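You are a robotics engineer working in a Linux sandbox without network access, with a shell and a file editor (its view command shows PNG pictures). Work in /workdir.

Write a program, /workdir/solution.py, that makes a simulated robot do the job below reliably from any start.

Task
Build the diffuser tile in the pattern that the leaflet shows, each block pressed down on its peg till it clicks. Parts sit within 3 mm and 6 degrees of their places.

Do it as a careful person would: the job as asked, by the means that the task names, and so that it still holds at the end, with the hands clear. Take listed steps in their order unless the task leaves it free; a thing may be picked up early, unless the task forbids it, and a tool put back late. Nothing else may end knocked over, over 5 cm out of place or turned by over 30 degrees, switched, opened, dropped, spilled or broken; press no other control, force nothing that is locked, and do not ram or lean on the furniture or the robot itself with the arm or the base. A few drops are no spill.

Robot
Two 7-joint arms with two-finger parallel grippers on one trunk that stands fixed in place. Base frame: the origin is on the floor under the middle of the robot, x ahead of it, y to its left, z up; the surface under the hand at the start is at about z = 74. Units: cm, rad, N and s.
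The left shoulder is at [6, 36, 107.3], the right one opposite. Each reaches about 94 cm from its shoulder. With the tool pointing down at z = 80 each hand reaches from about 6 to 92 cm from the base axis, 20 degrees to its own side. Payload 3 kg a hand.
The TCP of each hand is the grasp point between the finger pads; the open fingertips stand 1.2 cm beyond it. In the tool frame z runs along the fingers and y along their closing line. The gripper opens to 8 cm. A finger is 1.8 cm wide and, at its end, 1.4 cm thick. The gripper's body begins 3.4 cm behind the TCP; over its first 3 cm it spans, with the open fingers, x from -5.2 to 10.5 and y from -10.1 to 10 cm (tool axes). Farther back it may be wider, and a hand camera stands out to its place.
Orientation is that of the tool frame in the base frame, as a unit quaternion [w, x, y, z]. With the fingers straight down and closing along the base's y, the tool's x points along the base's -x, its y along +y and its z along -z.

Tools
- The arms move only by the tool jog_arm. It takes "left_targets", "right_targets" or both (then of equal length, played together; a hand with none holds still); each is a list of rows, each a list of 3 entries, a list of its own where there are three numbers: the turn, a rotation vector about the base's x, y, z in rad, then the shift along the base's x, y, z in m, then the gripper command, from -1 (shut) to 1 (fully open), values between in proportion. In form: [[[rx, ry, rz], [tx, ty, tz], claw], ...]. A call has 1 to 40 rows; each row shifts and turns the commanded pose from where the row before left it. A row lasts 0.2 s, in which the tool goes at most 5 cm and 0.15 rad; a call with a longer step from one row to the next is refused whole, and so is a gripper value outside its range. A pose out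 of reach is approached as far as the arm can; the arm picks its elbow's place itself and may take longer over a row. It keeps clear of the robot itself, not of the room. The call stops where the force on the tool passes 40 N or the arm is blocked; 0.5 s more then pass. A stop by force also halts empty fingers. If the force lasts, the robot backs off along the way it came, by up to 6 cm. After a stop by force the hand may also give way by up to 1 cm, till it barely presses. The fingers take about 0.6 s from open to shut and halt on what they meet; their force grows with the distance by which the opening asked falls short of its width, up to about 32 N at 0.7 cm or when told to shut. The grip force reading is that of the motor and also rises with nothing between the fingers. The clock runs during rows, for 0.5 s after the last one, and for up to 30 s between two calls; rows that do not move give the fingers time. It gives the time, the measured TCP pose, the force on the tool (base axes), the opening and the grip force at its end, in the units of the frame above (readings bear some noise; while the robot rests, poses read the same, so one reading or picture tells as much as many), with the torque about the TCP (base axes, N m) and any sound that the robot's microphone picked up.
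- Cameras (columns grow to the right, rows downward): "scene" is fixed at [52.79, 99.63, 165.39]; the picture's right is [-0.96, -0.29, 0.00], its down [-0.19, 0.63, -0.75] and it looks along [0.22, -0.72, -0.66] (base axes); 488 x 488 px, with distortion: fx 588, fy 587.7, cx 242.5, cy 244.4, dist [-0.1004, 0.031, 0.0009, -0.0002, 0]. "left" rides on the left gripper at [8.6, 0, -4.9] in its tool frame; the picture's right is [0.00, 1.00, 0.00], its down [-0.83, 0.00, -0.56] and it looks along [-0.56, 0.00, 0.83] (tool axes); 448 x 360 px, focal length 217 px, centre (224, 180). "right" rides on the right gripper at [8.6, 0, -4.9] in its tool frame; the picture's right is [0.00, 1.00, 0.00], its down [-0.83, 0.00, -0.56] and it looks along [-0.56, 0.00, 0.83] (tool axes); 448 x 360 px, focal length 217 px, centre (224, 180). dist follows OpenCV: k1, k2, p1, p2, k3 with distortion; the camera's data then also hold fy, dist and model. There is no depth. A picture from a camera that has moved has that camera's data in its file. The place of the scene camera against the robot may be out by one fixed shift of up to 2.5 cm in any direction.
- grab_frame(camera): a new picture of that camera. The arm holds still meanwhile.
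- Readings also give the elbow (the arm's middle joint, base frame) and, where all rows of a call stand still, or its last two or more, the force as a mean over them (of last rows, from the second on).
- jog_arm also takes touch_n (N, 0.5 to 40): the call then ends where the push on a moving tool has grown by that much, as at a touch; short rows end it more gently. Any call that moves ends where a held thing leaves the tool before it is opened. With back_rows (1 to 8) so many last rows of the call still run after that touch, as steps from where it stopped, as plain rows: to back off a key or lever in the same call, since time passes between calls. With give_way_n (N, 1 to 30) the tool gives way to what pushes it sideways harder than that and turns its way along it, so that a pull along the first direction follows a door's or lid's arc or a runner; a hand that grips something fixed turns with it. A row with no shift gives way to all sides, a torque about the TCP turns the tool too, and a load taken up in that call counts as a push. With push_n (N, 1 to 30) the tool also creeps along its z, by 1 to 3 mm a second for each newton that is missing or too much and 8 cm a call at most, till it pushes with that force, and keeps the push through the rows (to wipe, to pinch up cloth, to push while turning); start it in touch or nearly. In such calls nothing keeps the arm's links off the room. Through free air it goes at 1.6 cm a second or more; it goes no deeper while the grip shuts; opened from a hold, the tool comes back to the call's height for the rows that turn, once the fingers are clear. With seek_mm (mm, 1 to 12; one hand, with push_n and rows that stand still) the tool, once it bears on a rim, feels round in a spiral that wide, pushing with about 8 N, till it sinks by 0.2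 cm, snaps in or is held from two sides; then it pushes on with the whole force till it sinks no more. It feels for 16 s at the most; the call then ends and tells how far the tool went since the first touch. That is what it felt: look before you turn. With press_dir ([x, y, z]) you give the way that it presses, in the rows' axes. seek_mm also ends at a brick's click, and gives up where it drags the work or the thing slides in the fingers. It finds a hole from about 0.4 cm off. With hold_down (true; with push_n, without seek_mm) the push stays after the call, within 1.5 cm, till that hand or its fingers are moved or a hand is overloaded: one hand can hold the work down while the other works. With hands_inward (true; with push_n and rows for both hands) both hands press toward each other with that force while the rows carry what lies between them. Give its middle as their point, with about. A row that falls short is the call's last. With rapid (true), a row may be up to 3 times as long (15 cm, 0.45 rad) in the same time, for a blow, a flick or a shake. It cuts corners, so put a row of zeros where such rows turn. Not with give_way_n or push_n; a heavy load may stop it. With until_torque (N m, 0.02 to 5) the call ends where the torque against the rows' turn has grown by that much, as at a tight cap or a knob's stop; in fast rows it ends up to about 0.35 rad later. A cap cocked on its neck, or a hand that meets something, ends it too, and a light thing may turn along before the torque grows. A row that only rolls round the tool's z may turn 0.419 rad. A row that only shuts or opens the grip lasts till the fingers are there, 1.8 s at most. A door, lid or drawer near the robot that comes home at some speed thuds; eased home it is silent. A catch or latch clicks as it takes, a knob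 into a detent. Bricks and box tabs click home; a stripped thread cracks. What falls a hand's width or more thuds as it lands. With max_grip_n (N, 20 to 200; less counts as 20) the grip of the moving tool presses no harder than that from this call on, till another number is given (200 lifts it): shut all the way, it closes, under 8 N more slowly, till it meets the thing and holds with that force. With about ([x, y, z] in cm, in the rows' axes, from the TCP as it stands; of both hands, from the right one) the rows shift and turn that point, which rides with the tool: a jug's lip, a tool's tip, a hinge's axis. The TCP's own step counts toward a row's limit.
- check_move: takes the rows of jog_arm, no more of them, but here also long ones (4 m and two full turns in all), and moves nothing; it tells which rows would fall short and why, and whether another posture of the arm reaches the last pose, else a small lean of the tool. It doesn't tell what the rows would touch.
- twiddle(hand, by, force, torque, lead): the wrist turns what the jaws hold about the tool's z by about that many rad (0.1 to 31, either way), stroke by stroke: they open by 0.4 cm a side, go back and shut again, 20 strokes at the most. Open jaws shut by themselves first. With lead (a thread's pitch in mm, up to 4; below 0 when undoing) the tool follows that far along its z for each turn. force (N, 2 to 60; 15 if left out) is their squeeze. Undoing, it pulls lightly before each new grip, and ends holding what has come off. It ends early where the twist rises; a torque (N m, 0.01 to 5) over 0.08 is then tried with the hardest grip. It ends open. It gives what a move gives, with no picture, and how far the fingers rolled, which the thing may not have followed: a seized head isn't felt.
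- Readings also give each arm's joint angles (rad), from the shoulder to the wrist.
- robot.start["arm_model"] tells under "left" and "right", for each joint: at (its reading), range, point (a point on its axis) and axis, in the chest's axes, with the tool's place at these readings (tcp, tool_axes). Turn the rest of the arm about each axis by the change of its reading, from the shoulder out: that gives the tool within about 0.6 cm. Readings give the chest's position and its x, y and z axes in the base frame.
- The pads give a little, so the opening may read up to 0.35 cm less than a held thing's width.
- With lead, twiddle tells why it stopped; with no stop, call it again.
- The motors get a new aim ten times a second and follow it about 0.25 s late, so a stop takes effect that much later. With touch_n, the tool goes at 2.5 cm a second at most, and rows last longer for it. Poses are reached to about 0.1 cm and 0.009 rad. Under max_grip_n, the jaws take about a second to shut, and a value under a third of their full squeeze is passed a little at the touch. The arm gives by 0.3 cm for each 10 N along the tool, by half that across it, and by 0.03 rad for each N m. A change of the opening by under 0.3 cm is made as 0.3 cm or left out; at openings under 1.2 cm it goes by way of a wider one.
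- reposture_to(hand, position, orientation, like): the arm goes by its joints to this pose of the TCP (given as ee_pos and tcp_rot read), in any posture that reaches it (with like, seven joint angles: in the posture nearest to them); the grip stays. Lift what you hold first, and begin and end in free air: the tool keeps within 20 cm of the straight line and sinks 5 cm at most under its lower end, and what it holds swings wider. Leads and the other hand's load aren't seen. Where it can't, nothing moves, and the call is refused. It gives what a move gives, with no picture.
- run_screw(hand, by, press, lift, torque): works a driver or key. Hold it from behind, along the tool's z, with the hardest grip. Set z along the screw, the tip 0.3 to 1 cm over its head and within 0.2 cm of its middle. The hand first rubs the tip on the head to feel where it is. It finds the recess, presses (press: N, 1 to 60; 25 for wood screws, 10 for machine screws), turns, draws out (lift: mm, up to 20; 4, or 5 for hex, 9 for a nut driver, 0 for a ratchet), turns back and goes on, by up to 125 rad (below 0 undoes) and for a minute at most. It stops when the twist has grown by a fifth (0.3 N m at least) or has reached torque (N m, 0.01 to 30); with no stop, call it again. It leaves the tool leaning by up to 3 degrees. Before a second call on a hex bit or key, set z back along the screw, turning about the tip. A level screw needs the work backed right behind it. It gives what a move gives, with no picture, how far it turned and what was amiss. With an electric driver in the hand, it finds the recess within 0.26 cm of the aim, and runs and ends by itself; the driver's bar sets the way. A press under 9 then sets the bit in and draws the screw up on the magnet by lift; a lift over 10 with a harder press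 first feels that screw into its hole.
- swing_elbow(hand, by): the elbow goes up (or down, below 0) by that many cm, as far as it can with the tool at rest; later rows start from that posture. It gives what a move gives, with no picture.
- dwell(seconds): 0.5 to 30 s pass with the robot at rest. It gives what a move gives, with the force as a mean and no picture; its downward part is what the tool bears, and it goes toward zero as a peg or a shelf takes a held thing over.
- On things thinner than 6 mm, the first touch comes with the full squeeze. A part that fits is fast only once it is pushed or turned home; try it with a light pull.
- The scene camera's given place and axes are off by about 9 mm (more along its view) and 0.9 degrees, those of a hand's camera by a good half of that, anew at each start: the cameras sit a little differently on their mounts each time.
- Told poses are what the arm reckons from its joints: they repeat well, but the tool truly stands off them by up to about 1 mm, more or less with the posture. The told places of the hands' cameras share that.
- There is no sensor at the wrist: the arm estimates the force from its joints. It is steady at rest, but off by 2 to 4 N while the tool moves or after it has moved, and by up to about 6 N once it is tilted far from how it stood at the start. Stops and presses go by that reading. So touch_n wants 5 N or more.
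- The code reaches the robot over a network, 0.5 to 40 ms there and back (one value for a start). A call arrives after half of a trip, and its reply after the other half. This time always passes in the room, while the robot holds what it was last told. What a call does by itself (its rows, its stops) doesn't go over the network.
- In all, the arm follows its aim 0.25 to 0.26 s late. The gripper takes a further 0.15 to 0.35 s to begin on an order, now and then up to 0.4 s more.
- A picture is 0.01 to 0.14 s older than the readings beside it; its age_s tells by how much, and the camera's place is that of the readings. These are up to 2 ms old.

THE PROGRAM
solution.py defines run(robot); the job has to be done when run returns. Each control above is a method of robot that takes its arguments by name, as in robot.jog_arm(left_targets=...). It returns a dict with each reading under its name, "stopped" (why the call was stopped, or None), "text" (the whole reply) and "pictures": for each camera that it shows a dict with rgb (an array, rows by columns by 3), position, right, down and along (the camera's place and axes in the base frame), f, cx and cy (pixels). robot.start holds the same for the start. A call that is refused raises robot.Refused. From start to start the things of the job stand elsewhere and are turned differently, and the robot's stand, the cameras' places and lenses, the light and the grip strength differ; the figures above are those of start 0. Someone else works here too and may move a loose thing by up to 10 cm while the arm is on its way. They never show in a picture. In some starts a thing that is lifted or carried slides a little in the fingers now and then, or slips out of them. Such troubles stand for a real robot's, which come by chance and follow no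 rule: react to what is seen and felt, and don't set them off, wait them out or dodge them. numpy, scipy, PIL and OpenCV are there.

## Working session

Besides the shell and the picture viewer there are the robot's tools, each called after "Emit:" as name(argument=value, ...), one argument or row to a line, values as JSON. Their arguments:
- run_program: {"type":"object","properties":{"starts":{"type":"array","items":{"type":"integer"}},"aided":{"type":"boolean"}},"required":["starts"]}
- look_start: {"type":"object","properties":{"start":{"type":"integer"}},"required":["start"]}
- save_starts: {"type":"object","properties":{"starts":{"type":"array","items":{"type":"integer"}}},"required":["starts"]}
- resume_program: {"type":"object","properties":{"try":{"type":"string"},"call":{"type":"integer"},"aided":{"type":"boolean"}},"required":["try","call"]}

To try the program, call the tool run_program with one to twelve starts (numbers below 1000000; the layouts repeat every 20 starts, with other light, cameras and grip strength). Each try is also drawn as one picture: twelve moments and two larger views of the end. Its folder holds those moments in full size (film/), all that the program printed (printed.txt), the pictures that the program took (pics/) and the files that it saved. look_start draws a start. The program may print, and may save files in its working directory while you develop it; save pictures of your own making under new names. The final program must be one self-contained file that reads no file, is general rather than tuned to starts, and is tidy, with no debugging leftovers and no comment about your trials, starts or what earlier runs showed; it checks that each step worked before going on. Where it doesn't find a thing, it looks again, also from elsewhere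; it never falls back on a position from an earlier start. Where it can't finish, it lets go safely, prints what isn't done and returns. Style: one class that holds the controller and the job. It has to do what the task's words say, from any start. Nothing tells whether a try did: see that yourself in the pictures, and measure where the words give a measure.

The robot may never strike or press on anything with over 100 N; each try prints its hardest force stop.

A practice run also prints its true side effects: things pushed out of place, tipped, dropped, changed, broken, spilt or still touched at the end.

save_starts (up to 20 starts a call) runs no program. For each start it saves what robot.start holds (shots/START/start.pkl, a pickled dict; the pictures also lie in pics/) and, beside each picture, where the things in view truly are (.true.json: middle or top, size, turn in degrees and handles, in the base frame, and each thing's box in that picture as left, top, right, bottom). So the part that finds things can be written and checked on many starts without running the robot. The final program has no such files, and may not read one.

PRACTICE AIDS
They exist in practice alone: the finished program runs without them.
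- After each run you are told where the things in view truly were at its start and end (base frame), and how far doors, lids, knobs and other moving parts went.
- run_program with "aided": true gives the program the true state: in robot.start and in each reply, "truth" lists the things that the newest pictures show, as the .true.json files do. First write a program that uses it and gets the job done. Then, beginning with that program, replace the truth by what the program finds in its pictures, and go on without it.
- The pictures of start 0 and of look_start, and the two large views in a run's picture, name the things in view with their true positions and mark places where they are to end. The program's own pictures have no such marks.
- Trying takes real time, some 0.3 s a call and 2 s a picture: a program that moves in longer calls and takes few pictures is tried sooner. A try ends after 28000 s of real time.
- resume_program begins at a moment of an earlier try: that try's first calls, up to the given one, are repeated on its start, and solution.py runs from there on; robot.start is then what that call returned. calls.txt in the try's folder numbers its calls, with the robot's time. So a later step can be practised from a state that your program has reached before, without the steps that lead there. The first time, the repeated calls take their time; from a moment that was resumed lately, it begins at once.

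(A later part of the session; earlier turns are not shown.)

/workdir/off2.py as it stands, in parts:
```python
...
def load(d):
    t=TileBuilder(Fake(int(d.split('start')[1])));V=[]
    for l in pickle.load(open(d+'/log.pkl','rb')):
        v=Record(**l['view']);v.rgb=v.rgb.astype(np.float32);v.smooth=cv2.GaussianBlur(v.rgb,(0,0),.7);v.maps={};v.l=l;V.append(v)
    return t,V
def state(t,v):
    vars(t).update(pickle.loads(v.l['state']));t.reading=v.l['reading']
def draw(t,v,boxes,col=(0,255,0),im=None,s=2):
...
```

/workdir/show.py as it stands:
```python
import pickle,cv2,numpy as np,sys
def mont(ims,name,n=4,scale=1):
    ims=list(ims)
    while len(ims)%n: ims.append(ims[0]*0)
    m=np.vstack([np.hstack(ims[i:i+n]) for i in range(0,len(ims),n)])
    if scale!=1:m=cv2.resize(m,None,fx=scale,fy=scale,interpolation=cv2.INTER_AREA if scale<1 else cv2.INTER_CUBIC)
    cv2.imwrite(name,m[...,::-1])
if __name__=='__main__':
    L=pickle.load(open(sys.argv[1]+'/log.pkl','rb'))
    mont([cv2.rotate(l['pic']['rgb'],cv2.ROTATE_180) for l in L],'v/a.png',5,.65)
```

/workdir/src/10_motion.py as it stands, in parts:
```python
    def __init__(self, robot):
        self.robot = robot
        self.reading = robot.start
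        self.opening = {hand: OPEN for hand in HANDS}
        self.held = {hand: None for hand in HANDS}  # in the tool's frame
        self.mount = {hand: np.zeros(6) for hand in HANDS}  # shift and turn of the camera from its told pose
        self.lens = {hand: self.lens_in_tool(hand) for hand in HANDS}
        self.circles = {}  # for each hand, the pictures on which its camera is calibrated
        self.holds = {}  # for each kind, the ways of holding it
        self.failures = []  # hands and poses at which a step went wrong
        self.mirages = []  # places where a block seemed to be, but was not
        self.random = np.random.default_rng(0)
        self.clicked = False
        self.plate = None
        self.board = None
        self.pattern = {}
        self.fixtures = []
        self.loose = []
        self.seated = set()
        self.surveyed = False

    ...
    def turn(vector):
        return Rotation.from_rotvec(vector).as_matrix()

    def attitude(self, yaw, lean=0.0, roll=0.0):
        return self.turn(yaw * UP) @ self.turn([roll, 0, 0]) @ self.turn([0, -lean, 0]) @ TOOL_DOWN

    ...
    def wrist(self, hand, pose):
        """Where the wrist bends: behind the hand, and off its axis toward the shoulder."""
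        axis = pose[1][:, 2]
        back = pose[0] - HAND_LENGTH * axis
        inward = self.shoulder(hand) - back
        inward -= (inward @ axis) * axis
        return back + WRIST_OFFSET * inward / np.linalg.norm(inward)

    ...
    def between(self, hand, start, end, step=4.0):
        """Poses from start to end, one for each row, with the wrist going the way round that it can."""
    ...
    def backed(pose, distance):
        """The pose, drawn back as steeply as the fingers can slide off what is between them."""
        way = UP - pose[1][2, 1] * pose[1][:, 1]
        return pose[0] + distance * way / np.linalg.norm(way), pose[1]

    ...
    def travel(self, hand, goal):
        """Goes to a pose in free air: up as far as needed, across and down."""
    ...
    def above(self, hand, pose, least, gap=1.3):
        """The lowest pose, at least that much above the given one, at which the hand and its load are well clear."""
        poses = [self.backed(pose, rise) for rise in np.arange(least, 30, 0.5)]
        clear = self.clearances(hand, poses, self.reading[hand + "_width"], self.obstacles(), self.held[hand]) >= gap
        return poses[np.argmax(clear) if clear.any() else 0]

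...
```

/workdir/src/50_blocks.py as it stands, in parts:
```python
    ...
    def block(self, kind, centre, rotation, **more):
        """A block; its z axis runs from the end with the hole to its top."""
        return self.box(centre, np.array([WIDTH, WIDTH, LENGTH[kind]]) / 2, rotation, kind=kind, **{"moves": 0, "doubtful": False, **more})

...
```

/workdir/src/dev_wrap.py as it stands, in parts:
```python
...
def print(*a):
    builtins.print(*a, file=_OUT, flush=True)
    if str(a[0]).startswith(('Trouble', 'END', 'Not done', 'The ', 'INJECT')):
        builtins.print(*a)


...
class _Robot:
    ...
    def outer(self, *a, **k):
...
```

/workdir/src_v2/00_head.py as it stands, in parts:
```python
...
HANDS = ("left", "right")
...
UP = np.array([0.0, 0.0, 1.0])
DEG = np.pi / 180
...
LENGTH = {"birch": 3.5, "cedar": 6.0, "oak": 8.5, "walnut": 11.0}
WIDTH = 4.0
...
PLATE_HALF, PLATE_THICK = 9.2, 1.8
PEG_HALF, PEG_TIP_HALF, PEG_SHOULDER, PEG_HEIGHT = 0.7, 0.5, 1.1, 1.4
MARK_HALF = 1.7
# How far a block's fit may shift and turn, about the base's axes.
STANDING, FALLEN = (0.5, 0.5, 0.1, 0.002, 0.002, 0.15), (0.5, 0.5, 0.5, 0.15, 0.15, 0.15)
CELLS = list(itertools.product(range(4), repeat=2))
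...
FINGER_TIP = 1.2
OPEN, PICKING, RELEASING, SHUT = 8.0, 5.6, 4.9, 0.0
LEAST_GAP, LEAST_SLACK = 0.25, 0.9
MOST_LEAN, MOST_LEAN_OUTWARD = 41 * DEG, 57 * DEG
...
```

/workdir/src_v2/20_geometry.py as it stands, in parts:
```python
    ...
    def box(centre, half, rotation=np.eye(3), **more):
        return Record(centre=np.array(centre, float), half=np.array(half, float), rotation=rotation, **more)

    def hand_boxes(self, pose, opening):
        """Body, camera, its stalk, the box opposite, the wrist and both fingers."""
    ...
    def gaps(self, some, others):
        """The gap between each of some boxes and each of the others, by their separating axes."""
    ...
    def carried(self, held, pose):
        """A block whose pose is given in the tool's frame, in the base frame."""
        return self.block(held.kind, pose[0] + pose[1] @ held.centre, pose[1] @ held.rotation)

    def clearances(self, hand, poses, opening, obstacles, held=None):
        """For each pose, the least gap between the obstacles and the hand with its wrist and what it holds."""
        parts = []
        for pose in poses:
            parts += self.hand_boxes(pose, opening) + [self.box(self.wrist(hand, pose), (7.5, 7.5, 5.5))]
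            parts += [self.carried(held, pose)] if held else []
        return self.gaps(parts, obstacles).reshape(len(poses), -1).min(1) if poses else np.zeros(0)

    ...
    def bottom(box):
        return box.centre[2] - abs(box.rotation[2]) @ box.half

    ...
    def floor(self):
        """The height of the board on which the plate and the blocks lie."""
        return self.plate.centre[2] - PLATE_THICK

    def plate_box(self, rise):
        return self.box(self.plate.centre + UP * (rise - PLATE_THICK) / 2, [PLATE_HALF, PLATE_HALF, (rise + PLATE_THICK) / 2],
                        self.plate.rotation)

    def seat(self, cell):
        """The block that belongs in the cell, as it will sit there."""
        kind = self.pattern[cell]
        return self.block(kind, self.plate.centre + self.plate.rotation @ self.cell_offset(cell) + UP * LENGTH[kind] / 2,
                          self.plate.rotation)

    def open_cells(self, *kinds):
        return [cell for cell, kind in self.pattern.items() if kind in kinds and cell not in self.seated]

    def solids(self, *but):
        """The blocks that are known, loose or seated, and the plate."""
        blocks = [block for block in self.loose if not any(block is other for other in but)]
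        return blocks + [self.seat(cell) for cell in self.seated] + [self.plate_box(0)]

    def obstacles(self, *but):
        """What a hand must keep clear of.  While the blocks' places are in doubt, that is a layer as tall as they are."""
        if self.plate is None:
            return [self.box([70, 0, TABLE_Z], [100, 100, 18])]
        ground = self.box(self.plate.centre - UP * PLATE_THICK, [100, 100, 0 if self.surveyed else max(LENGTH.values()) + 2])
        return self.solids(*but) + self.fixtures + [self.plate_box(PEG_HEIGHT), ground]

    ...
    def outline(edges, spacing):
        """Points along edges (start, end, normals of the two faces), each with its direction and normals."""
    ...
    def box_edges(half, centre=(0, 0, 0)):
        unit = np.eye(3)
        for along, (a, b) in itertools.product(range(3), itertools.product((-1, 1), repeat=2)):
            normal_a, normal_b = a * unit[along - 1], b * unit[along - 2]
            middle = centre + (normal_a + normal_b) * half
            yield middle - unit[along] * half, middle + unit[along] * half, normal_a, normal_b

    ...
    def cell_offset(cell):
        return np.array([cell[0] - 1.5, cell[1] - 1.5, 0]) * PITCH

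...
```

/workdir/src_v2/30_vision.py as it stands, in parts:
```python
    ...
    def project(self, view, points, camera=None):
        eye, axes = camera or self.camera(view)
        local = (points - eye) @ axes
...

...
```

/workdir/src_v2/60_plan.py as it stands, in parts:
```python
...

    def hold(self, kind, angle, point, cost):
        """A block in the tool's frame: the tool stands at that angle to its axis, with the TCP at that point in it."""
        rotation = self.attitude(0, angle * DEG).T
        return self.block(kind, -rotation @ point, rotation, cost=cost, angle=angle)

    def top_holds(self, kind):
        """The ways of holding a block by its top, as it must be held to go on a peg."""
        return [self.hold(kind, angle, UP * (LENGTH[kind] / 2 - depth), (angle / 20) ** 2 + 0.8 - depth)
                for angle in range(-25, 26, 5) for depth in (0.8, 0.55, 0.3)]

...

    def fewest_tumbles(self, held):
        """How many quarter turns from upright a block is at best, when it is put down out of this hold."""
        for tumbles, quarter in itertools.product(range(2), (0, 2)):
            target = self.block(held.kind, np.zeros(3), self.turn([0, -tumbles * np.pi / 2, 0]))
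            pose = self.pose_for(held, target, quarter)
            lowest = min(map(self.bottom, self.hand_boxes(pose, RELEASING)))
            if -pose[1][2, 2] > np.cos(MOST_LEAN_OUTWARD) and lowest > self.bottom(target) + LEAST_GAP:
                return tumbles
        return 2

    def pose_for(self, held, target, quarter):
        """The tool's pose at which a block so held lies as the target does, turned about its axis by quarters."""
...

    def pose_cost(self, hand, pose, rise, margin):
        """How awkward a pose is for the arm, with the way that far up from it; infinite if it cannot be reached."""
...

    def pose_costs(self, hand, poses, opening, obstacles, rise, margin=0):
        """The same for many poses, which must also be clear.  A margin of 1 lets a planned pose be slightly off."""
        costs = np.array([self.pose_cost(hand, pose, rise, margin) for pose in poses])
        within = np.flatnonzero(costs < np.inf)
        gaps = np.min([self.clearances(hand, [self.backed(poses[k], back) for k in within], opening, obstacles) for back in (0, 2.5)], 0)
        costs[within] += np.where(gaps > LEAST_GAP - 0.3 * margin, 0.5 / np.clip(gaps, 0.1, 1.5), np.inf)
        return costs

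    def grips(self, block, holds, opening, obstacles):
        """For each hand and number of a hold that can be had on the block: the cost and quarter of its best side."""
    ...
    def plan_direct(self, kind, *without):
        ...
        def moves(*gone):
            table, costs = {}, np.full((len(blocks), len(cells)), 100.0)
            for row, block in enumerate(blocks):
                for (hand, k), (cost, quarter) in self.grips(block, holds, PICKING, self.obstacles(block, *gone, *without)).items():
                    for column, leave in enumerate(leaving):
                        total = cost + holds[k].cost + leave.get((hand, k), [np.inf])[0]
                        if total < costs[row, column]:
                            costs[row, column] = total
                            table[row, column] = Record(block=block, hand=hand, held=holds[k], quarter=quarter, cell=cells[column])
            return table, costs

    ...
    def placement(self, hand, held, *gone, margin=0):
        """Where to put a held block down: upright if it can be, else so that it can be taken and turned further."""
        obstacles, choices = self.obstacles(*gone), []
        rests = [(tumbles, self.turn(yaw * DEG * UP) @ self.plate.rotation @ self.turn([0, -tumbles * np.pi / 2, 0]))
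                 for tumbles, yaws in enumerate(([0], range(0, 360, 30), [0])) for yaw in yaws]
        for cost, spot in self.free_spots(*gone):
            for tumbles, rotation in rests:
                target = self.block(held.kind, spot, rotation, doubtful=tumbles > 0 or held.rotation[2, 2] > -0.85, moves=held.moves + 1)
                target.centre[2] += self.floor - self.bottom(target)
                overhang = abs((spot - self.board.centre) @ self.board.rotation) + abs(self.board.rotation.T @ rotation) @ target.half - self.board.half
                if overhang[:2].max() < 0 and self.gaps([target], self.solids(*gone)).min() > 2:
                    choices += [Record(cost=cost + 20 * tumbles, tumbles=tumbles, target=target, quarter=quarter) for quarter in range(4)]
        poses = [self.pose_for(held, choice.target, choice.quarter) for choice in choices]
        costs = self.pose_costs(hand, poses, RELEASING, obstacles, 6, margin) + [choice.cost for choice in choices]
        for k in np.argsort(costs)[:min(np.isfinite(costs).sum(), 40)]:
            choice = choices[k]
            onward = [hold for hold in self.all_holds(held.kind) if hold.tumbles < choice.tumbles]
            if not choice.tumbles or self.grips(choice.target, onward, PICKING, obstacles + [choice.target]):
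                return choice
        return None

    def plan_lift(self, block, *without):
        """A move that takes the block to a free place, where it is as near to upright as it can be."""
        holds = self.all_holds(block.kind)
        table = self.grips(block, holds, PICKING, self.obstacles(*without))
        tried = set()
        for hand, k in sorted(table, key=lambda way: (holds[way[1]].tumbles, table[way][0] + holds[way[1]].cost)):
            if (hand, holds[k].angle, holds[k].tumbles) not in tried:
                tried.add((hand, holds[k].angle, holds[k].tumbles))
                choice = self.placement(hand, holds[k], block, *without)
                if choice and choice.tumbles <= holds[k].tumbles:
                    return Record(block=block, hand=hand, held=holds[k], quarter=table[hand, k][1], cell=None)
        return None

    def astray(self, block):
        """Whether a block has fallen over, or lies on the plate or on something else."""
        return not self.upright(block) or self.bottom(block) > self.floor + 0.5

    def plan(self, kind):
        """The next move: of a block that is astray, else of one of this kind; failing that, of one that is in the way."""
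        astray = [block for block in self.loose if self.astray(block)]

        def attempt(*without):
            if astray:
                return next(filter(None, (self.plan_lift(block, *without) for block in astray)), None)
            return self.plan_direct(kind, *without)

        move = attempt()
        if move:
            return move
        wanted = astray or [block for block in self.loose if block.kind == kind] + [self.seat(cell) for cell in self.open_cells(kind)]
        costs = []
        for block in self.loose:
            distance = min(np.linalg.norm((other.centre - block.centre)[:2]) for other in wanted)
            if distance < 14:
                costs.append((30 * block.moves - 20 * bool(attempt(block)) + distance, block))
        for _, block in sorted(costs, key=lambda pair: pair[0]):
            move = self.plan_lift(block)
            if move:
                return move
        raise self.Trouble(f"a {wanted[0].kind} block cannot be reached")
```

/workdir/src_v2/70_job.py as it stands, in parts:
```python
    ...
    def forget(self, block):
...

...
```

```bash
cd /workdir && cat > sim.py <<'E'
from off2 import *
import copy
def fresh():
    t,V=load('runs/011_start25');v=[v for v in V if v.l['state'] and pickle.loads(v.l['state'])['surveyed']][3];state(t,v);return t
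def paths(t):
    out=[]
    for kind in LENGTH:
        while t.open_cells(kind):
            m=t.plan(kind);t.forget(m.block)
            if not m.cell:
                t.loose.append(t.placement(m.hand,m.held).target);continue
            h=m.hand;t.held[h]=m.held;t.reading=dict(t.reading);t.reading[h+'_width']=4.0
            start=t.above(h,t.pose_for(m.held,m.block,m.quarter),1.5)
            P=[t.pose_for(m.held,t.seat(m.cell),q) for q in range(4)];goal=t.above(h,P[t.pose_costs(h,P,RELEASING,t.obstacles(),5,1).argmin()],2)
            poses=[start];t.pose=lambda hand:start
            def follow(hand,W,step,**k):
                for w in W:poses.extend(t.between(hand,poses[-1],w,step)+[w])
                return True
            t.follow=follow;t.travel(h,goal);del t.follow,t.pose
            out.append((kind,set(t.seated),copy.deepcopy(t.loose),[t.carried(m.held,p) for p in poses],m.cell));t.held[h]=None;t.seated.add(m.cell)
    return out
def drop(t,kind,cases,T=1.3,dt=4e-4,mu=.5):
    n=len(cases);f=np.float32;half=f([2,2,LENGTH[kind]/2]);pts=f(np.vstack([t.outline(t.box_edges(half),.55)[:,0],np.array(list(itertools.product((-1,1),repeat=3)))*half]))
    H=f([[[LENGTH[t.pattern[i,j]] if (i,j) in c['seated'] else (1.4 if (i,j) in t.pattern else -1) for j in range(4)] for i in range(4)] for c in cases]);W=np.where(H>2,2,.7).astype(f)
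    cor=f([[[*(t.cell_offset((i,j))[:2]+W[k,i,j]*np.array(s)),H[k,i,j]] for i,j in CELLS for s in itertools.product((-1,1),repeat=2)] for k in range(n)])
    x=f([c['x']-t.plate.centre for c in cases]);R=f([c['R'] for c in cases]);v=f([c['v'] for c in cases]);w=f([c['w'] for c in cases]);I=f([(half[1]**2+half[2]**2)/3]*2+[8/3])
    def pen(l,h):
        d=h-abs(l);k=d.argmin(-1);dep=d.min(-1);return dep,np.eye(3,dtype=f)[k]*np.sign(l)
    live=np.arange(n);calm=np.zeros(n)
    for s in range(int(T/dt)):
        L=live;p=x[L,None]+pts@R[L].swapaxes(1,2);ij=np.clip(np.floor(p[...,:2]/4.3+2),0,3).astype(int);K=np.broadcast_to(L[:,None],ij.shape[:2]);h=H[K,ij[...,0],ij[...,1]];ww=W[K,ij[...,0],ij[...,1]]
        l=p[...,:2]-(ij-1.5)*4.3;C=[]
        m=(abs(l).max(-1)<ww)&(p[...,2]<h);d,nn=pen(np.c_[l[m],p[m][:,2]+20],np.c_[ww[m],ww[m],h[m]+20]);C.append((K[m],p[m],d,nn))
        m=(abs(p[...,:2]).max(-1)<9.2)&(p[...,2]<0);d,nn=pen(p[m]+f([0,0,20]),f([9.2,9.2,20]));C.append((K[m],p[m],d,nn))
        m=p[...,2]<-1.8;C.append((K[m],p[m],-1.8-p[m][:,2],np.tile(f([0,0,1]),(m.sum(),1))))
        l=(cor[L]-x[L,None])@R[L];m=(abs(l)<half).all(-1);k=L[np.nonzero(m)[0]];d,nn=pen(l[m],half);C.append((k,cor[L][m],d,-np.einsum('nij,nj->ni',R[k],nn)))
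        k,p,d,nn=[np.concatenate(a) for a in zip(*C)];cnt=np.bincount(k,minlength=n)[k];r=p-x[k];u=v[k]+np.cross(w[k],r);un=(u*nn).sum(1)
        N=np.maximum(d*2e5-un*350,0)/cnt;ut=u-un[:,None]*nn;sp=np.linalg.norm(ut,axis=1)+1e-6;F=N[:,None]*nn-ut*(np.minimum(mu*N/sp,700/cnt))[:,None]
        Fs=np.zeros((n,3));Ts=np.zeros((n,3));np.add.at(Fs,k,F);np.add.at(Ts,k,np.cross(r,F))
        v[L]+=dt*(Fs[L]+[0,0,-981]);w[L]+=dt*np.einsum('nij,nj->ni',R[L],np.einsum('nji,nj->ni',R[L],Ts[L])/I);x[L]+=dt*v[L];R[L]=Rotation.from_rotvec(w[L]*dt).as_matrix()@R[L]
        calm[L]=(calm[L]+1)*((abs(v[L]).max(1)<1.2)&(abs(w[L]).max(1)<.3));live=L[calm[L]<150]
        if not len(live):break
    for c,a,b in zip(cases,x,R):c['end']=t.block(kind,a+t.plate.centre,Rotation.from_matrix(b).as_matrix())
if __name__=='__main__':
    t=fresh();P=paths(t);rng=np.random.default_rng(0);A=[]
    print('rows',sum(len(p[3]) for p in P),'over plate',sum(abs(b.centre-t.plate.centre)[:2].max()<11 for p in P for b in p[3]))
    for kind in LENGTH:
        cases=[]
        for k,seated,loose,B,cell in P:
            if k==kind:
                for a,b in zip(B,B[1:]):
                    for s in rng.random(4):
                        x=a.centre+s*(b.centre-a.centre)
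                        if abs(x-t.plate.centre)[:2].max()<11:cases.append(dict(seated=seated,loose=loose,cell=cell,x=x+rng.normal(0,.1,3),R=t.turn(rng.normal(0,.02,3))@a.rotation,v=(b.centre-a.centre)/.2,w=rng.normal(0,.5,3)))
        t0=time.time();drop(t,kind,cases);A+=cases;print(kind,len(cases),time.time()-t0)
    pickle.dump(A,open('drops.pkl','wb'))
E
timeout 560 python sim.py
```

```text
Traceback (most recent call last):
  File "/workdir/sim.py", line 45, in <module>
    t=fresh();P=paths(t);rng=np.random.default_rng(0);A=[]
                ~~~~~^^^
  File "/workdir/sim.py", line 9, in paths
    m=t.plan(kind);t.forget(m.block)
  File "<string>", line 1165, in plan
off2.TileBuilder.Trouble: a birch block cannot be reached
```

```bash
cd /workdir && python - <<'E'
from off2 import *
t,V=load('runs/011_start25')
for v in V[20:30]:
    if v.l['state']:
        s=pickle.loads(v.l['state']);print(v.n,s['surveyed'],len(s['loose']),len(s['seated']),s['held'],s['board'] and s['board'].half)
E
```

```text
20 False 0 0 {'left': None, 'right': None} None
21 False 0 0 {'left': None, 'right': None} None
22 True 15 0 {'left': None, 'right': None} [14.5  33.49  0.  ]
23 True 15 0 {'left': None, 'right': None} [14.5  33.49  0.  ]
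24 True 15 0 {'left': None, 'right': None} [14.5  33.49  0.  ]
25 True 14 0 {'left': namespace(centre=array([-0.03,  0.  ,  1.35]), half=array([2.  , 2.  , 1.75]), rotation=array([[-1.,  0.,  0.],
       [ 0.,  1.,  0.],
       [ 0.,  0., -1.]]), kind='birch', moves=0, doubtful=False), 'right': None} [14.5  33.49  0.  ]
26 True 14 1 {'left': None, 'right': None} [14.5  33.49  0.  ]
27 True 13 1 {'left': namespace(centre=array([0.03, 0.  , 1.42]), half=array([2.  , 2.  , 1.75]), rotation=array([[-1.,  0.,  0.],
       [ 0.,  1.,  0.],
       [ 0.,  0., -1.]]), kind='birch', moves=0, doubtful=False), 'right': None} [14.5  33.49  0.  ]
28 True 13 2 {'left': None, 'right': None} [14.5  33.49  0.  ]
29 True 12 2 {'left': namespace(centre=array([-0.11,  0.  ,  1.44]), half=array([2.  , 2.  , 1.75]), rotation=array([[-1.,  0.,  0.],
       [ 0.,  1.,  0.],
       [ 0.,  0., -1.]]), kind='birch', moves=0, doubtful=False), 'right': None} [14.5  33.49  0.  ]
```

```bash
cd /workdir && sed -i "s/\['surveyed'\]\]\[3\]/['surveyed']][2]/" sim.py && timeout 560 python sim.py && cat > t19.py <<'E'
from sim import *
t=fresh();A=pickle.load(open('drops.pkl','rb'));from collections import Counter
C=Counter();bad=[]
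sub=A[::int(sys.argv[1])]
for c in sub:
    b=c['end'];t.seated=c['seated'];t.loose=c['loose']+[b];t0=time.time()
    where='tile' if t.bottom(b)>t.floor+.5 else 'board'
    off=abs(b.centre-t.board.centre)[:2]-t.board.half[:2]
    if t.gaps([b],c['loose'] or [t.box([0,0,0],[1,1,1])]).min()<0:C[b.kind,'hit loose']+=1;continue
    if b.centre[0]>88:where='far'
    if not t.astray(b):C[b.kind,'standing']+=1;continue
    try: m=t.plan(b.kind);r='ok' if m.block is b else 'other';r+=getattr(m,'how','')
    except t.Trouble:r='BAD';bad.append(c)
    C[b.kind,where+' '+r]+=1
for k in LENGTH:print(k,{a[1]:n for a,n in sorted(C.items()) if a[0]==k})
pickle.dump(bad,open('bad.pkl','wb'))
E
timeout 300 python t19.py 3
```

```text
rows 252 over plate 119
birch 130 3.464331865310669
cedar 158 5.490456819534302
oak 97 3.7098817825317383
walnut 56 2.7631897926330566
birch {'board ok': 7, 'board other': 1, 'far ok': 1, 'hit loose': 11, 'tile BAD': 1, 'tile ok': 20, 'tile other': 3}
cedar {'board ok': 12, 'board other': 2, 'far BAD': 1, 'hit loose': 11, 'tile BAD': 8, 'tile ok': 18}
oak {'board ok': 15, 'board other': 3, 'far BAD': 1, 'hit loose': 2, 'tile BAD': 4, 'tile ok': 8}
walnut {'board BAD': 1, 'board ok': 6, 'board other': 2, 'far BAD': 1, 'tile ok': 8}
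```

```bash
cd /workdir && python - <<'E'
p='src/60_plan.py';s=open(p).read()
a=s.index("    def hold(self");b=s.index("    def top_holds(")
s=s[:a]+'''    def hold(self, kind, angle, point, cost, twist=(0, 0, 0)):
        """A block in the tool's frame: the tool stands at that angle to its axis, with the TCP at that point in it."""
        rotation = self.attitude(0, angle * DEG).T
        return self.block(kind, -rotation @ point, rotation @ self.turn(twist), cost=cost, angle=angle)

    @staticmethod
    def width(held):
        return 2 * abs(held.rotation[1]) @ held.half

'''+s[b:]
s=s.replace('''    def fewest_tumbles(''','''    def rough_holds(self, kind):
        """Sets of makeshift holds, drawn at random: by a corner of two sides, across two edges and by the ends."""
        length = LENGTH[kind]
        grasps = [((0, 0, 0), WIDTH, length), ((0, 0, np.pi / 4), 0, length), ((np.pi / 2, 0, 0), WIDTH, WIDTH)]
        for twist, across, along in grasps[:3 if length < OPEN - 1.5 else 2]:
            room = np.maximum(np.array([across, 0, along]) / 2 - 0.3, 0)
            points = room * np.sin(self.random.uniform(-np.pi / 2, np.pi / 2, (1200, 3)))
            yield [self.hold(kind, angle, point - 0.5 * self.attitude(0, angle * DEG)[:, 2], np.linalg.norm(point), twist)
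                   for angle, point in zip(self.random.integers(-180, 180, len(points)), points)]

    def fewest_tumbles(''')
s=s.replace('''        rests = [(tumbles, self.turn(yaw * DEG * UP) @ self.plate.rotation @ self.turn([0, -tumbles * np.pi / 2, 0]))
''','''        roll = self.turn(UP * np.pi / 4 * (min(abs(held.rotation[1, :2])) > 0.4))
        rests = [(tumbles, self.turn(yaw * DEG * UP) @ self.plate.rotation @ self.turn([0, -tumbles * np.pi / 2, 0]) @ roll)
''')
s=s.replace("costs = self.pose_costs(hand, poses, RELEASING, obstacles, 6, margin)","costs = self.pose_costs(hand, poses, self.width(held) + LITTLE_PLAY, obstacles, 6, margin)")
s=s.replace('''        for k in np.argsort(costs)[:min(np.isfinite(costs).sum(), 40)]:
            choice = choices[k]
''','''        choices = [choices[k] for k in np.argsort(costs)[:min(np.isfinite(costs).sum(), 30)]]
        for choice in choices:
''')
s=s.replace('''                return choice
        return None

    def plan_lift''','''                return choice
        return choices[0] if choices and margin else None

    def plan_lift''')
s=s.replace("quarter=table[hand, k][1], cell=None)","quarter=table[hand, k][1], cell=None, play=PLAY)")
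s=s.replace("quarter=quarter, cell=cells[column])","quarter=quarter, cell=cells[column], play=PLAY)")
s=s.replace('''    def astray(''','''    def plan_rescue(self, block):
        """A move that takes a block to a free place by any hold that can be had on it."""
        for holds in self.rough_holds(block.kind):
            table = self.grips(block, holds, self.width(holds[0]) + LITTLE_PLAY, self.obstacles())
            for hand, k in sorted(table, key=lambda way: table[way][0] + holds[way[1]].cost)[:8]:
                if self.placement(hand, holds[k], block, margin=0.1):
                    return Record(block=block, hand=hand, held=holds[k], quarter=table[hand, k][1], cell=None, play=LITTLE_PLAY,how=' rescue%.1f'%self.width(holds[0]))
        return None

    def astray(''')
s=s.replace('''        move = attempt()
        if move:''','''        move = attempt() or next(filter(None, map(self.plan_rescue, astray)), None)
        if move:''')
s=s.replace("total = cost + holds[k].cost + leave.get((hand, k), [np.inf])[0]","way = np.linalg.norm(block.centre - self.seat(cells[column]).centre)\n                        total = cost + holds[k].cost + leave.get((hand, k), [np.inf])[0] + way ** 2 / 1000")
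open(p,'w').write(s)
p='src/00_head.py';s=open(p).read()
s=s.replace("OPEN, PICKING, RELEASING, SHUT = 8.0, 5.6, 4.9, 0.0","PLAY, LITTLE_PLAY = 1.6, 0.9\nOPEN, PICKING, RELEASING, SHUT = 8.0, WIDTH + PLAY, WIDTH + LITTLE_PLAY, 0.0")
open(p,'w').write(s)
E
timeout 200 python sim.py && timeout 380 python t19.py 3
```

```text
rows 262 over plate 112
birch 105 2.7960903644561768
cedar 124 4.491606712341309
oak 122 4.561166048049927
walnut 69 3.4360756874084473
birch {'board ok': 6, 'board ok rescue3.5': 1, 'far ok rescue4.0': 1, 'far other': 1, 'hit loose': 7, 'standing': 1, 'tile ok': 15, 'tile ok rescue4.0': 3}
cedar {'board ok': 3, 'board ok rescue4.0': 1, 'board ok rescue5.7': 1, 'board ok rescue6.0': 1, 'board other': 1, 'hit loose': 14, 'tile BAD': 3, 'tile ok': 12, 'tile ok rescue4.0': 4, 'tile ok rescue6.0': 1, 'tile other': 1}
oak {'board ok': 16, 'board ok rescue4.0': 2, 'board other': 3, 'hit loose': 2, 'tile BAD': 1, 'tile ok': 13, 'tile ok rescue4.0': 3}
walnut {'board ok': 10, 'board ok rescue4.0': 1, 'board other': 2, 'far ok': 1, 'hit loose': 1, 'tile ok': 8}
```

```bash
cd /workdir && cat > t19.py <<'E'
from sim import *
t=fresh();A=pickle.load(open(sys.argv[3] if len(sys.argv)>3 else 'drops.pkl','rb'));from collections import Counter
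C=Counter();bad=[]
for c in A[int(sys.argv[1])::int(sys.argv[2])]:
    b=copy.deepcopy(c['end']);t.seated=c['seated'];t.loose=copy.deepcopy(c['loose'])+[b]
    if t.gaps([b],c['loose'] or [t.box([0,0,0],[1,1,1])]).min()<0:continue
    r='LOOP'
    for n in range(7):
        if not any(map(t.astray,t.loose)):r=str(n);break
        try: m=t.plan(b.kind)
        except t.Trouble:r='BAD%d'%n;break
        if getattr(m,'push',None) is not None:r='nudge';bad.append(c);break
        t.forget(m.block);m.held.moves=m.block.moves;t.loose.append((t.placement(m.hand,m.held) or t.placement(m.hand,m.held,margin=1)).target)
    if r[0] in 'BL':bad.append(c);print(r,b.kind,b.centre,b.rotation[:,2],len(c['seated']),flush=True)
    C[r]+=1
print(sorted(C.items()))
pickle.dump(bad,open('bad%s.pkl'%sys.argv[1],'wb'))
E
export OMP_NUM_THREADS=1 OPENBLAS_NUM_THREADS=1; (timeout 570 python t19.py 0 3 > o0 & timeout 570 python t19.py 1 3 > o1; wait); cat o0 o1
```

```text
BAD1 birch [88.8   3.74 77.59] [-0.68  0.74 -0.  ] 3
BAD0 cedar [74.98 12.06 80.24] [-0.06  1.    0.03] 6
BAD0 cedar [72.69 11.79 80.74] [-0.    0.85  0.53] 6
BAD1 cedar [87.93  7.25 77.59] [ 0.8  0.6 -0. ] 7
LOOP oak [78.   10.95 82.94] [-0.6   0.72  0.35] 8
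[('0', 1), ('1', 65), ('2', 41), ('3', 3), ('4', 1), ('BAD0', 2), ('BAD1', 2), ('LOOP', 1)]
BAD1 birch [91.83  2.7  77.34] [-0. -0. -1.] 3
BAD0 birch [90.95 10.06 77.59] [-0.58 -0.81  0.  ] 3
BAD0 cedar [73.04 11.76 80.78] [0.   0.82 0.57] 6
BAD0 cedar [72.84 11.78 80.77] [0.   0.84 0.55] 6
BAD0 cedar [73.16 11.77 80.79] [0.05 0.82 0.57] 6
BAD0 cedar [72.7  11.79 80.8 ] [-0.06  0.82  0.57] 6
BAD0 cedar [74.96 11.9  80.2 ] [-0.01  1.    0.  ] 6
BAD0 cedar [72.95 11.76 80.78] [0.   0.82 0.57] 6
BAD2 oak [74.15 -1.42 77.59] [-1.    0.01 -0.  ] 8
BAD0 oak [89.11 12.96 77.59] [ 0.04  1.   -0.  ] 8
BAD2 oak [71.31 25.55 77.59] [-0.98 -0.21 -0.  ] 11
BAD2 oak [71.98 26.74 77.59] [-0.99 -0.15  0.  ] 11
LOOP oak [76.62 11.06 84.3 ] [-0.09 -0.95  0.3 ] 11
LOOP oak [76.64 11.14 84.22] [-0.11 -0.9   0.42] 11
BAD1 oak [76.93  8.2  80.2 ] [-0.01 -0.98  0.2 ] 11
BAD0 walnut [69.88 24.59 77.59] [-0.99 -0.14  0.  ] 12
BAD0 walnut [90.71 16.13 77.59] [ 0.66 -0.75 -0.  ] 13
[('1', 51), ('2', 40), ('3', 3), ('BAD0', 10), ('BAD1', 2), ('BAD2', 3), ('LOOP', 2)]
```

```bash
cd /workdir && cat > t20.py <<'E'
from sim import *
t=fresh();A=pickle.load(open('bad0.pkl','rb'))+pickle.load(open('bad1.pkl','rb'));pickle.dump(A,open('bad.pkl','wb'))
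def render(t,b):
    v=Record(hand='left',rgb=np.full((300,400,3),90,np.float32),eye=np.array([45.,11,125]),focal=420,middle=np.array([200,150.]));a=np.array([76,11,78.])-v.eye;a/=np.linalg.norm(a);r=np.array([0,-1.,0]);v.axes=np.c_[r,np.cross(a,r),a]
    im=v.rgb.astype(np.uint8);F=[];col={'birch':(235,225,200),'cedar':(190,80,60),'oak':(210,160,60),'walnut':(90,60,50)}
    for s in t.solids()[::-1]:
        for k in range(3):
            for g in (-1,1):
                n=s.rotation[:,k]*g;u=s.rotation[:,k-1]*s.half[k-1];w=s.rotation[:,k-2]*s.half[k-2];c=s.centre+n*s.half[k]
                if (c-v.eye)@n<0:
                    cc=np.array((80,230,80) if s is b else col.get(getattr(s,'kind',0),(170,150,130)))*(.65+.35*n@[-.3,.3,.9])
                    for i,j in itertools.product(np.arange(-1,1,.25),repeat=2):
                        q=np.array([c+u*(i+x)+w*(j+y) for x,y in((0,0),(.25,0),(.25,.25),(0,.25))]);F.append((np.linalg.norm(q.mean(0)-v.eye)+100*(not hasattr(s,'kind')),q,cc))
    for d,q,cc in sorted(F,key=lambda f:-f[0]):cv2.fillConvexPoly(im,np.int32(t.project(v,q)),cc.tolist())
    return im
if __name__=='__main__':
  ims=[]
  for i in (0,1,2,3,4,5,13,14,15,17,19,20):
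    c=A[i];b=copy.deepcopy(c['end']);t.seated=c['seated'];t.loose=copy.deepcopy(c['loose'])+[b];ims.append(render(t,b));print(i,b.kind,b.centre[:2],end=': ')
    for n in range(4):
        try:m=t.plan(b.kind)
        except t.Trouble:break
        t.forget(m.block);m.held.moves=m.block.moves;ch=(t.placement(m.hand,m.held) or t.placement(m.hand,m.held,margin=1));t.loose.append(ch.target)
        print(m.block.kind,m.block.centre[:2].round(),m.hand[0],m.held.angle,getattr(m,'how',''),'->',ch.target.centre[:2].round(),ch.target.rotation[:,2].round(1),end='; ')
    print()
  mont(ims,'v/a.png');print(t.fixtures[0].centre,t.fixtures[0].half,t.fixtures[0].rotation[:,2])
E
timeout 500 python t20.py
```

```text
0 birch [88.8   3.74]: walnut [82. -4.] r 15  -> [ 60. -19.] [0. 0. 1.]; 
1 cedar [74.98 12.06]: 
2 cedar [72.69 11.79]: 
3 cedar [87.93  7.25]: walnut [82. -4.] r 15  -> [60. -4.] [0. 0. 1.]; 
4 oak [78.   10.95]: 
5 birch [91.83  2.7 ]: walnut [82. -4.] r 15  -> [ 60. -19.] [0. 0. 1.]; 
13 oak [74.15 -1.42]: walnut [82. -4.] r 15  -> [60. -4.] [0. 0. 1.]; oak [ 82. -12.] r 10  -> [ 60. -19.] [0. 0. 1.]; 
14 oak [89.11 12.96]: 
15 oak [71.31 25.55]: walnut [82. 27.] l 0  -> [60. -8.] [0. 0. 1.]; walnut [83. 34.] l 5  -> [59. 34.] [0. 0. 1.]; 
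17 oak [76.62 11.06]: oak [77. 11.] l 79  rescue5.7 -> [60. -8.] [ 0. -1.  0.]; oak [60. -8.] r -81  rescue5.7 -> [60. -8.] [ 0. -1.  0.]; oak [60. -8.] l 104  rescue5.7 -> [60. -8.] [ 0. -1.  0.]; oak [60. -8.] r -91  rescue5.7 -> [60. -8.] [ 0. -1.  0.]; 
19 oak [76.93  8.2 ]: walnut [82. -4.] r 15  -> [60. -8.] [0. 0. 1.]; 
20 walnut [69.88 24.59]: 
[105.44   2.51  87.1 ] [24.02 17.01  1.  ] [-0.9   0.03  0.42]
```

View /workdir/v/a.png

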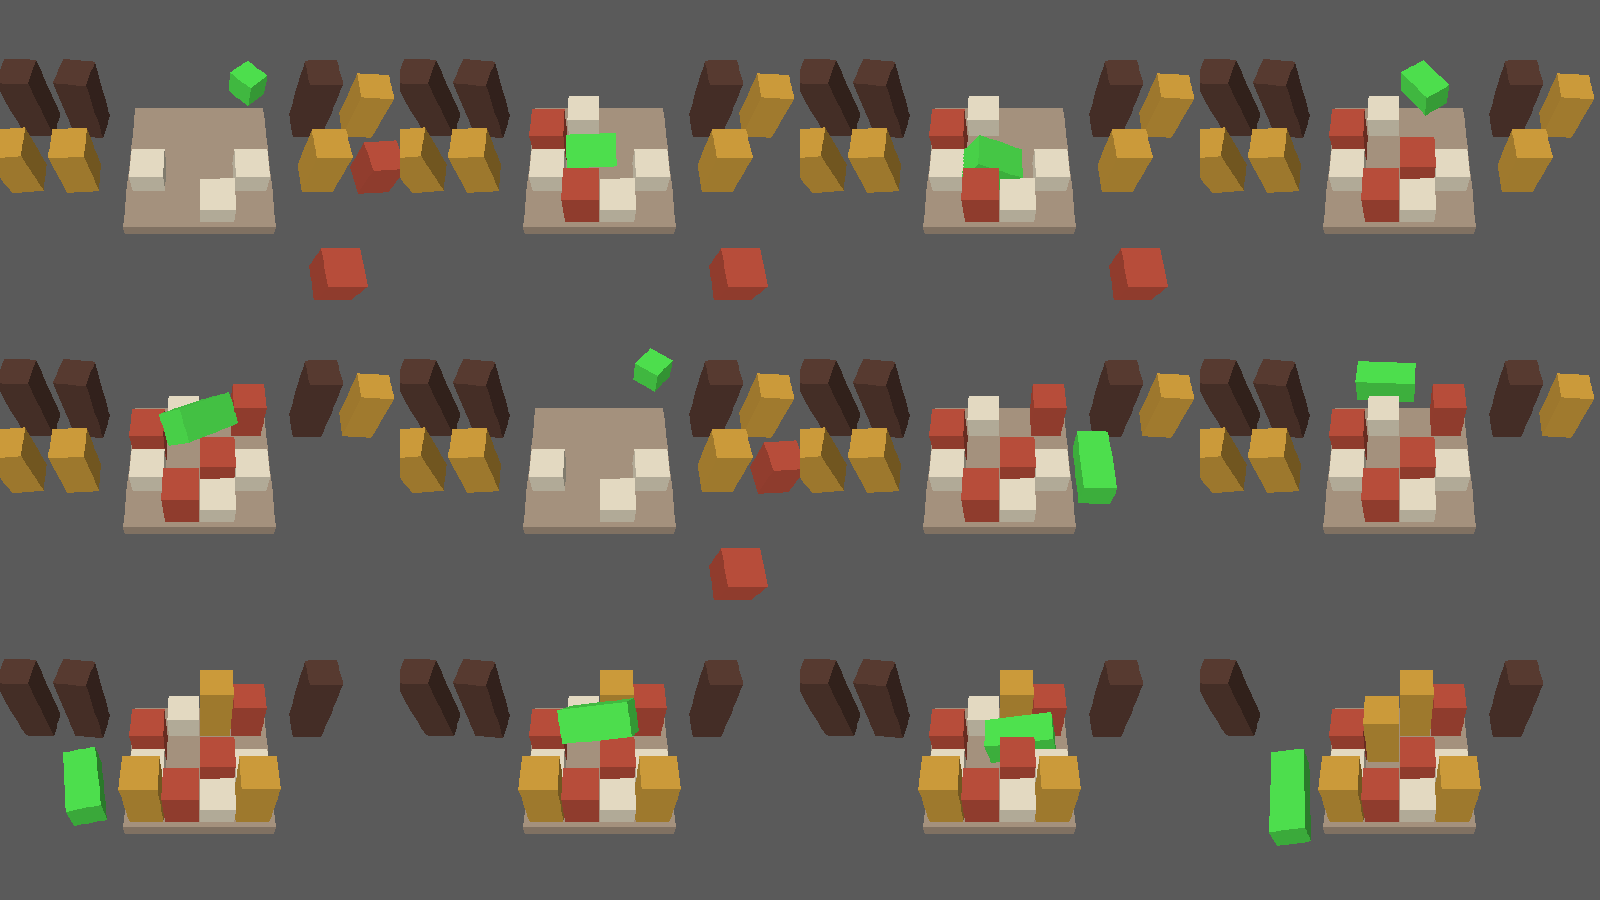

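```bash
cd /workdir && cat > t21.py <<'E'
from sim import *
t=fresh();A=pickle.load(open('bad.pkl','rb'))
for i in (1,2,4,13,15,19,20):
    c=A[i];b=copy.deepcopy(c['end']);t.seated=c['seated'];t.loose=copy.deepcopy(c['loose'])+[b];O=t.obstacles()
    for holds in t.rough_holds(b.kind):
        op=t.width(holds[0])+.9;best=(-9,)
        for hand in HANDS:
            P=[p for p in (t.pose_for(h,b,q) for h in holds for q in range(4)) if t.pose_cost(hand,p,5,0)<np.inf]
            if P:
                g=np.minimum(t.clearances(hand,P,op,O),t.clearances(hand,[t.backed(p,2.5) for p in P],op,O));k=g.argmax()
                if g[k]>best[0]:
                    G=t.gaps(t.hand_boxes(P[k],op)+[t.box(t.wrist(hand,P[k]),(7.5,7.5,5.5))],O);a,o=np.unravel_index(G.argmin(),G.shape);best=(round(float(g[k]),2),hand,len(P),int((g>.25).sum()),P[k][0],P[k][1][:,2],int(a),O[o].centre)
        print(i,'%.1f'%op,*best)
E
timeout 500 python t21.py
```

```text
1 4.9 -0.59 left 526 0 [73.96  9.68 81.96] [ 0.55  0.01 -0.83] 10 [68.48  8.78 79.14]
1 6.6 -0.24 left 294 0 [75.23  9.85 80.67] [-0.2  -0.   -0.98] 9 [74.92 10.95 77.19]
1 6.9 0.07 left 986 0 [74.24 11.96 82.18] [ 0.06  0.03 -1.  ] 6 [77.05 17.4  80.39]
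2 4.9 -0.14 left 528 0 [72.68 10.08 82.  ] [ 0.    0.05 -1.  ] 9 [68.48  8.78 79.14]
2 6.6 -0.73 right 171 0 [72.41 14.21 82.56] [ 0.55 -0.25 -0.8 ] 9 [68.46 13.08 80.39]
2 6.9 -0.41 left 703 0 [71.   10.65 82.59] [ 0.02  0.53 -0.85] 9 [72.79  4.49 79.14]
4 4.9 -0.18 left 183 0 [74.84 12.59 85.73] [ 0.52  0.4  -0.76] 6 [72.78  8.79 80.39]
4 6.6 0.23 left 242 0 [79.57  9.1  82.54] [-0.05  0.01 -1.  ] 0 [78.   10.95 82.94]
13 4.9 -0.22 left 426 0 [74.19 -1.42 79.78] [-0.02  0.   -1.  ] 9 [74.92 10.95 77.19]
13 6.6 -9
15 4.9 -0.35 left 644 0 [73.47 26.01 79.69] [ 0.15  0.03 -0.99] 0 [77.05 17.4  80.39]
15 6.6 -9
19 4.9 -0.59 left 419 0 [76.96 12.29 81.6 ] [-0.   -0.13 -0.99] 6 [81.36 13.12 79.14]
19 6.6 -9
20 4.9 0.0 right 65 0 [65.76 24.01 79.49] [ 0.69  0.1  -0.72] 9 [74.92 10.95 77.19]
20 6.6 -9
```

```bash
cd /workdir && python - <<'E'
p='src/60_plan.py';s=open(p).read()
s=s.replace('''    def hold(self, kind, angle, point, cost, twist=(0, 0, 0)):''','''    def hold(self, kind, angle, point, cost=0.0):''').replace("rotation @ self.turn(twist), cost=cost","rotation, cost=cost")
a=s.index("    def rough_holds(");b=s.index("    def fewest_tumbles(")
s=s[:a]+s[b:]
a=s.index("    def plan_rescue(");b=s.index("    def astray(")
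s=s[:a]+'''    def gripped(self, block, pose, width):
        """The block in the frame of a tool whose fingers have closed on it, to that width; its faces turn to the pads."""
        rotation = pose[1].T @ block.rotation
        k = np.argmax(abs(rotation[1]) * (abs(2 * block.half - width) < 0.3))
        if abs(2 * block.half[k] - width) < 0.3:
            rotation = Rotation.align_vectors([0, np.sign(rotation[1, k]), 0], rotation[:, k])[0].as_matrix() @ rotation
        return self.block(block.kind, (block.centre - pose[0]) @ pose[1] * [1, 0, 1], rotation, moves=block.moves)

    def pinch(self, hand, block, axes, room, opening):
        """The clearest pose, a little askew if need be, in which the fingers close along the y of the block's axes given.

        The pads' middle stays within room (along their x and z) of the block's.  Gives the pose and its clearance.
        """
        limits, obstacles = np.array([np.inf, 0.3, *room]), self.obstacles()
        numbers = np.sin(self.random.uniform(-1.5, 1.5, (1500, 4))) * [0, *limits[1:]] + np.outer(self.random.uniform(0, 2 * np.pi, 1500), [1, 0, 0, 0])
        for step in (0.5, 0.3, 0.2, 0.1, 0):
            rotations = axes @ Rotation.from_euler("YX", numbers[:, :2]).as_matrix()
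            poses = list(zip(block.centre + numbers[:, 2:] @ axes[:, ::2].T - 0.5 * rotations[:, :, 2], rotations))
            costs = np.array([self.pose_cost(hand, pose, 5, 0) for pose in poses])
            within = np.flatnonzero(costs < np.inf)
            if not len(within):
                return None, -np.inf
            gaps = self.way_clearances(hand, [poses[k] for k in within], opening, obstacles)
            awkward = costs[within] + 10 * abs(numbers[within, 1]) + np.linalg.norm(numbers[within, 2:], axis=1)
            order = np.argsort(0.02 * awkward - np.minimum(gaps, 0.4))
            pose, gap, best = poses[within[order[0]]], gaps[order[0]], numbers[within[order[:12]]]
            numbers = np.vstack([best, np.repeat(best, 15, 0) + self.random.normal(0, step, (15 * len(best), 4)) * [0.5, 0.25, 1, 1]])
            numbers = numbers.clip(-limits, limits)
        return pose, gap

    def plan_rescue(self, block):
        """A move that takes a block to a free place by any pinch: on two sides, by its ends or across two edges."""
        length = LENGTH[block.kind]
        pinches = [(quarter * UP, WIDTH, (WIDTH, length)) for quarter in range(4)]
        pinches += [(np.array([side, 0, 0]), length, (WIDTH, WIDTH)) for side in (-1, 1) if length + PLAY < OPEN]
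        pinches += [((quarter + 0.5) * UP, WIDTH * np.sqrt(2), (0, length)) for quarter in range(4)]
        for (quarters, width, face), hand in itertools.product(pinches, HANDS):
            axes, opening = block.rotation @ self.turn(quarters * np.pi / 2), width + LITTLE_PLAY
            if abs(axes[2, 1]) < np.sin(MOST_LEAN + 0.3):
                pose, gap = self.pinch(hand, block, axes, np.maximum(np.array(face) / 2 - 0.3, 0), opening)
                if gap > 0.15 and self.placement(hand, self.gripped(block, pose, width), block, margin=0.1):
                    held = self.block(block.kind, (block.centre - pose[0]) @ pose[1], pose[1].T @ block.rotation)
                    return Record(block=block, hand=hand, held=held, quarter=0, opening=opening, cell=None)
        return None

'''+s[b:]
s=s.replace("play=PLAY","opening=PICKING")
s=s.replace('''        gaps = np.min([self.clearances(hand, [self.backed(poses[k], back) for k in within], opening, obstacles) for back in (0, 2.5)], 0)
''','''        gaps = self.way_clearances(hand, [poses[k] for k in within], opening, obstacles)
''')
s=s.replace('''    def pose_costs(''','''    def way_clearances(self, hand, poses, opening, obstacles):
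        """The empty hand's clearance at each pose and on its way there."""
        return np.min([self.clearances(hand, [self.backed(pose, back) for pose in poses], opening, obstacles) for back in (0, 2.5)], 0)

    def pose_costs(''')
open(p,'w').write(s)
p='src/20_geometry.py';s=open(p).read()
s=s.replace('''    def plate_box(self, rise):
        return self.box(self.plate.centre + UP * (rise - PLATE_THICK) / 2, [PLATE_HALF, PLATE_HALF, (rise + PLATE_THICK) / 2],
                        self.plate.rotation)
''','''    def on_plate(self, offset, half):
        return self.box(self.plate.centre + self.plate.rotation @ offset, half, self.plate.rotation)
''')
s=s.replace("return blocks + [self.seat(cell) for cell in self.seated] + [self.plate_box(0)]","plate = self.on_plate(-UP * PLATE_THICK / 2, [PLATE_HALF, PLATE_HALF, PLATE_THICK / 2])\n        return blocks + [self.seat(cell) for cell in self.seated] + [plate]")
s=s.replace("        return self.solids(*but) + self.fixtures + [self.plate_box(PEG_HEIGHT), ground]","""        pegs = [self.on_plate(self.cell_offset(cell), [PEG_HALF, PEG_HALF, PEG_HEIGHT]) for cell in self.open_cells(*LENGTH)]
        stops = self.on_plate(-UP * PLATE_THICK, [PLATE_HALF + STOP_SIZE, PLATE_HALF + STOP_SIZE, STOP_SIZE])
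        return self.solids(*but) + pegs + self.fixtures + [stops, ground]""")
open(p,'w').write(s)
p='src/00_head.py';s=open(p).read()
s=s.replace("MARK_HALF = 1.7\n","MARK_HALF = 1.7\nSTOP_SIZE = 1.2\n")
open(p,'w').write(s)
s=open('t19.py').read()
s=s.replace("t.forget(m.block);m.held.moves=m.block.moves;t.loose.append((t.placement(m.hand,m.held) or t.placement(m.hand,m.held,margin=1)).target)","""t.forget(m.block);h=t.gripped(m.block,t.pose_for(m.held,m.block,m.quarter),4 if m.opening==PICKING else m.opening-.9);g=(t.placement(m.hand,h) or t.placement(m.hand,h,margin=1)).target
        if abs(g.rotation[2]).max()<.9:g.rotation=g.rotation@t.turn(UP*np.pi/4);g.centre[2]+=t.floor-t.bottom(g)
        t.loose.append(g)""").replace("'bad%s.pkl'","'worse%s.pkl'")
open('t19.py','w').write(s)
E
grep -n "plate_box" src/*.py; export OMP_NUM_THREADS=1 OPENBLAS_NUM_THREADS=1; time (timeout 570 python t19.py 0 2 bad.pkl > o0 & timeout 570 python t19.py 1 2 bad.pkl > o1; wait); cat o0 o1
```

```text
BAD0 oak [89.11 12.96 77.59] [ 0.04  1.   -0.  ] 8
[('1', 2), ('2', 8), ('BAD0', 1)]
BAD1 birch [91.83  2.7  77.34] [-0. -0. -1.] 3
BAD1 oak [76.93  8.2  80.2 ] [-0.01 -0.98  0.2 ] 11
BAD0 walnut [90.71 16.13 77.59] [ 0.66 -0.75 -0.  ] 13
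[('1', 1), ('2', 7), ('BAD0', 1), ('BAD1', 2)]
real	0m24.161s
user	0m36.545s
sys	0m1.518s
```

```bash
cd /workdir && cat > t21.py <<'E'
from sim import *
t=fresh();A=pickle.load(open('bad.pkl','rb'))
_p=t.pinch
def pinch(h,b,ax,room,op):
    p,g=_p(h,b,ax,room,op)
    if p and g>-.3:
        O=t.obstacles();G=t.gaps(t.hand_boxes(p,op),O);a,o=np.unravel_index(G.argmin(),G.shape);print('  ',h,'%.1f %.2f'%(op,g),p[0],p[1][:,2],p[1][:,1],a,O[o].centre)
    return p,g
t.pinch=pinch
for i in (19,14):
    c=A[i];b=copy.deepcopy(c['end']);t.seated=c['seated'];t.loose=copy.deepcopy(c['loose'])+[b];print(i,bool(t.plan_rescue(b)))
for n in (21,27):
    _,V=load(f'runs/011_start{n}');state(t,V[-1]);t.failures=[];t.surveyed=True;b=[b for b in t.loose if t.astray(b)][0];t0=time.time();print(n,bool(t.plan_rescue(b)),time.time()-t0)
v=[v for v in V if v.n==3][0];state(t,V[30]);mont([draw(t,V[i],[t.obstacles()[-2]],s=2) for i in (1,3)],'v/a.png',2)
E
timeout 500 python t21.py
```

```text
   left 4.9 -0.19 [76.88 11.87 81.69] [ 0.15 -0.15 -0.98] [0.99 0.01 0.15] 0 [81.38  8.82 81.64]
   left 4.9 -0.21 [76.89 11.95 81.67] [ 0.14 -0.15 -0.98] [-0.99 -0.01 -0.14] 0 [81.38  8.82 81.64]
19 False
14 False
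   left 4.9 0.20 [75.85 14.06 84.09] [ 0.41 -0.01 -0.91] [0.91 0.12 0.41] 9 [77.81 10.75 82.07]
21 True 0.6919114589691162
   left 4.9 -0.25 [77.12 12.78 81.52] [ 0.16 -0.03 -0.99] [0.99 0.01 0.16] 0 [68.46 13.3  80.42]
   left 4.9 -0.23 [77.13 12.76 81.52] [ 0.16 -0.03 -0.99] [-0.99 -0.01 -0.16] 6 [81.36 13.31 79.17]
27 False 2.311999559402466
```

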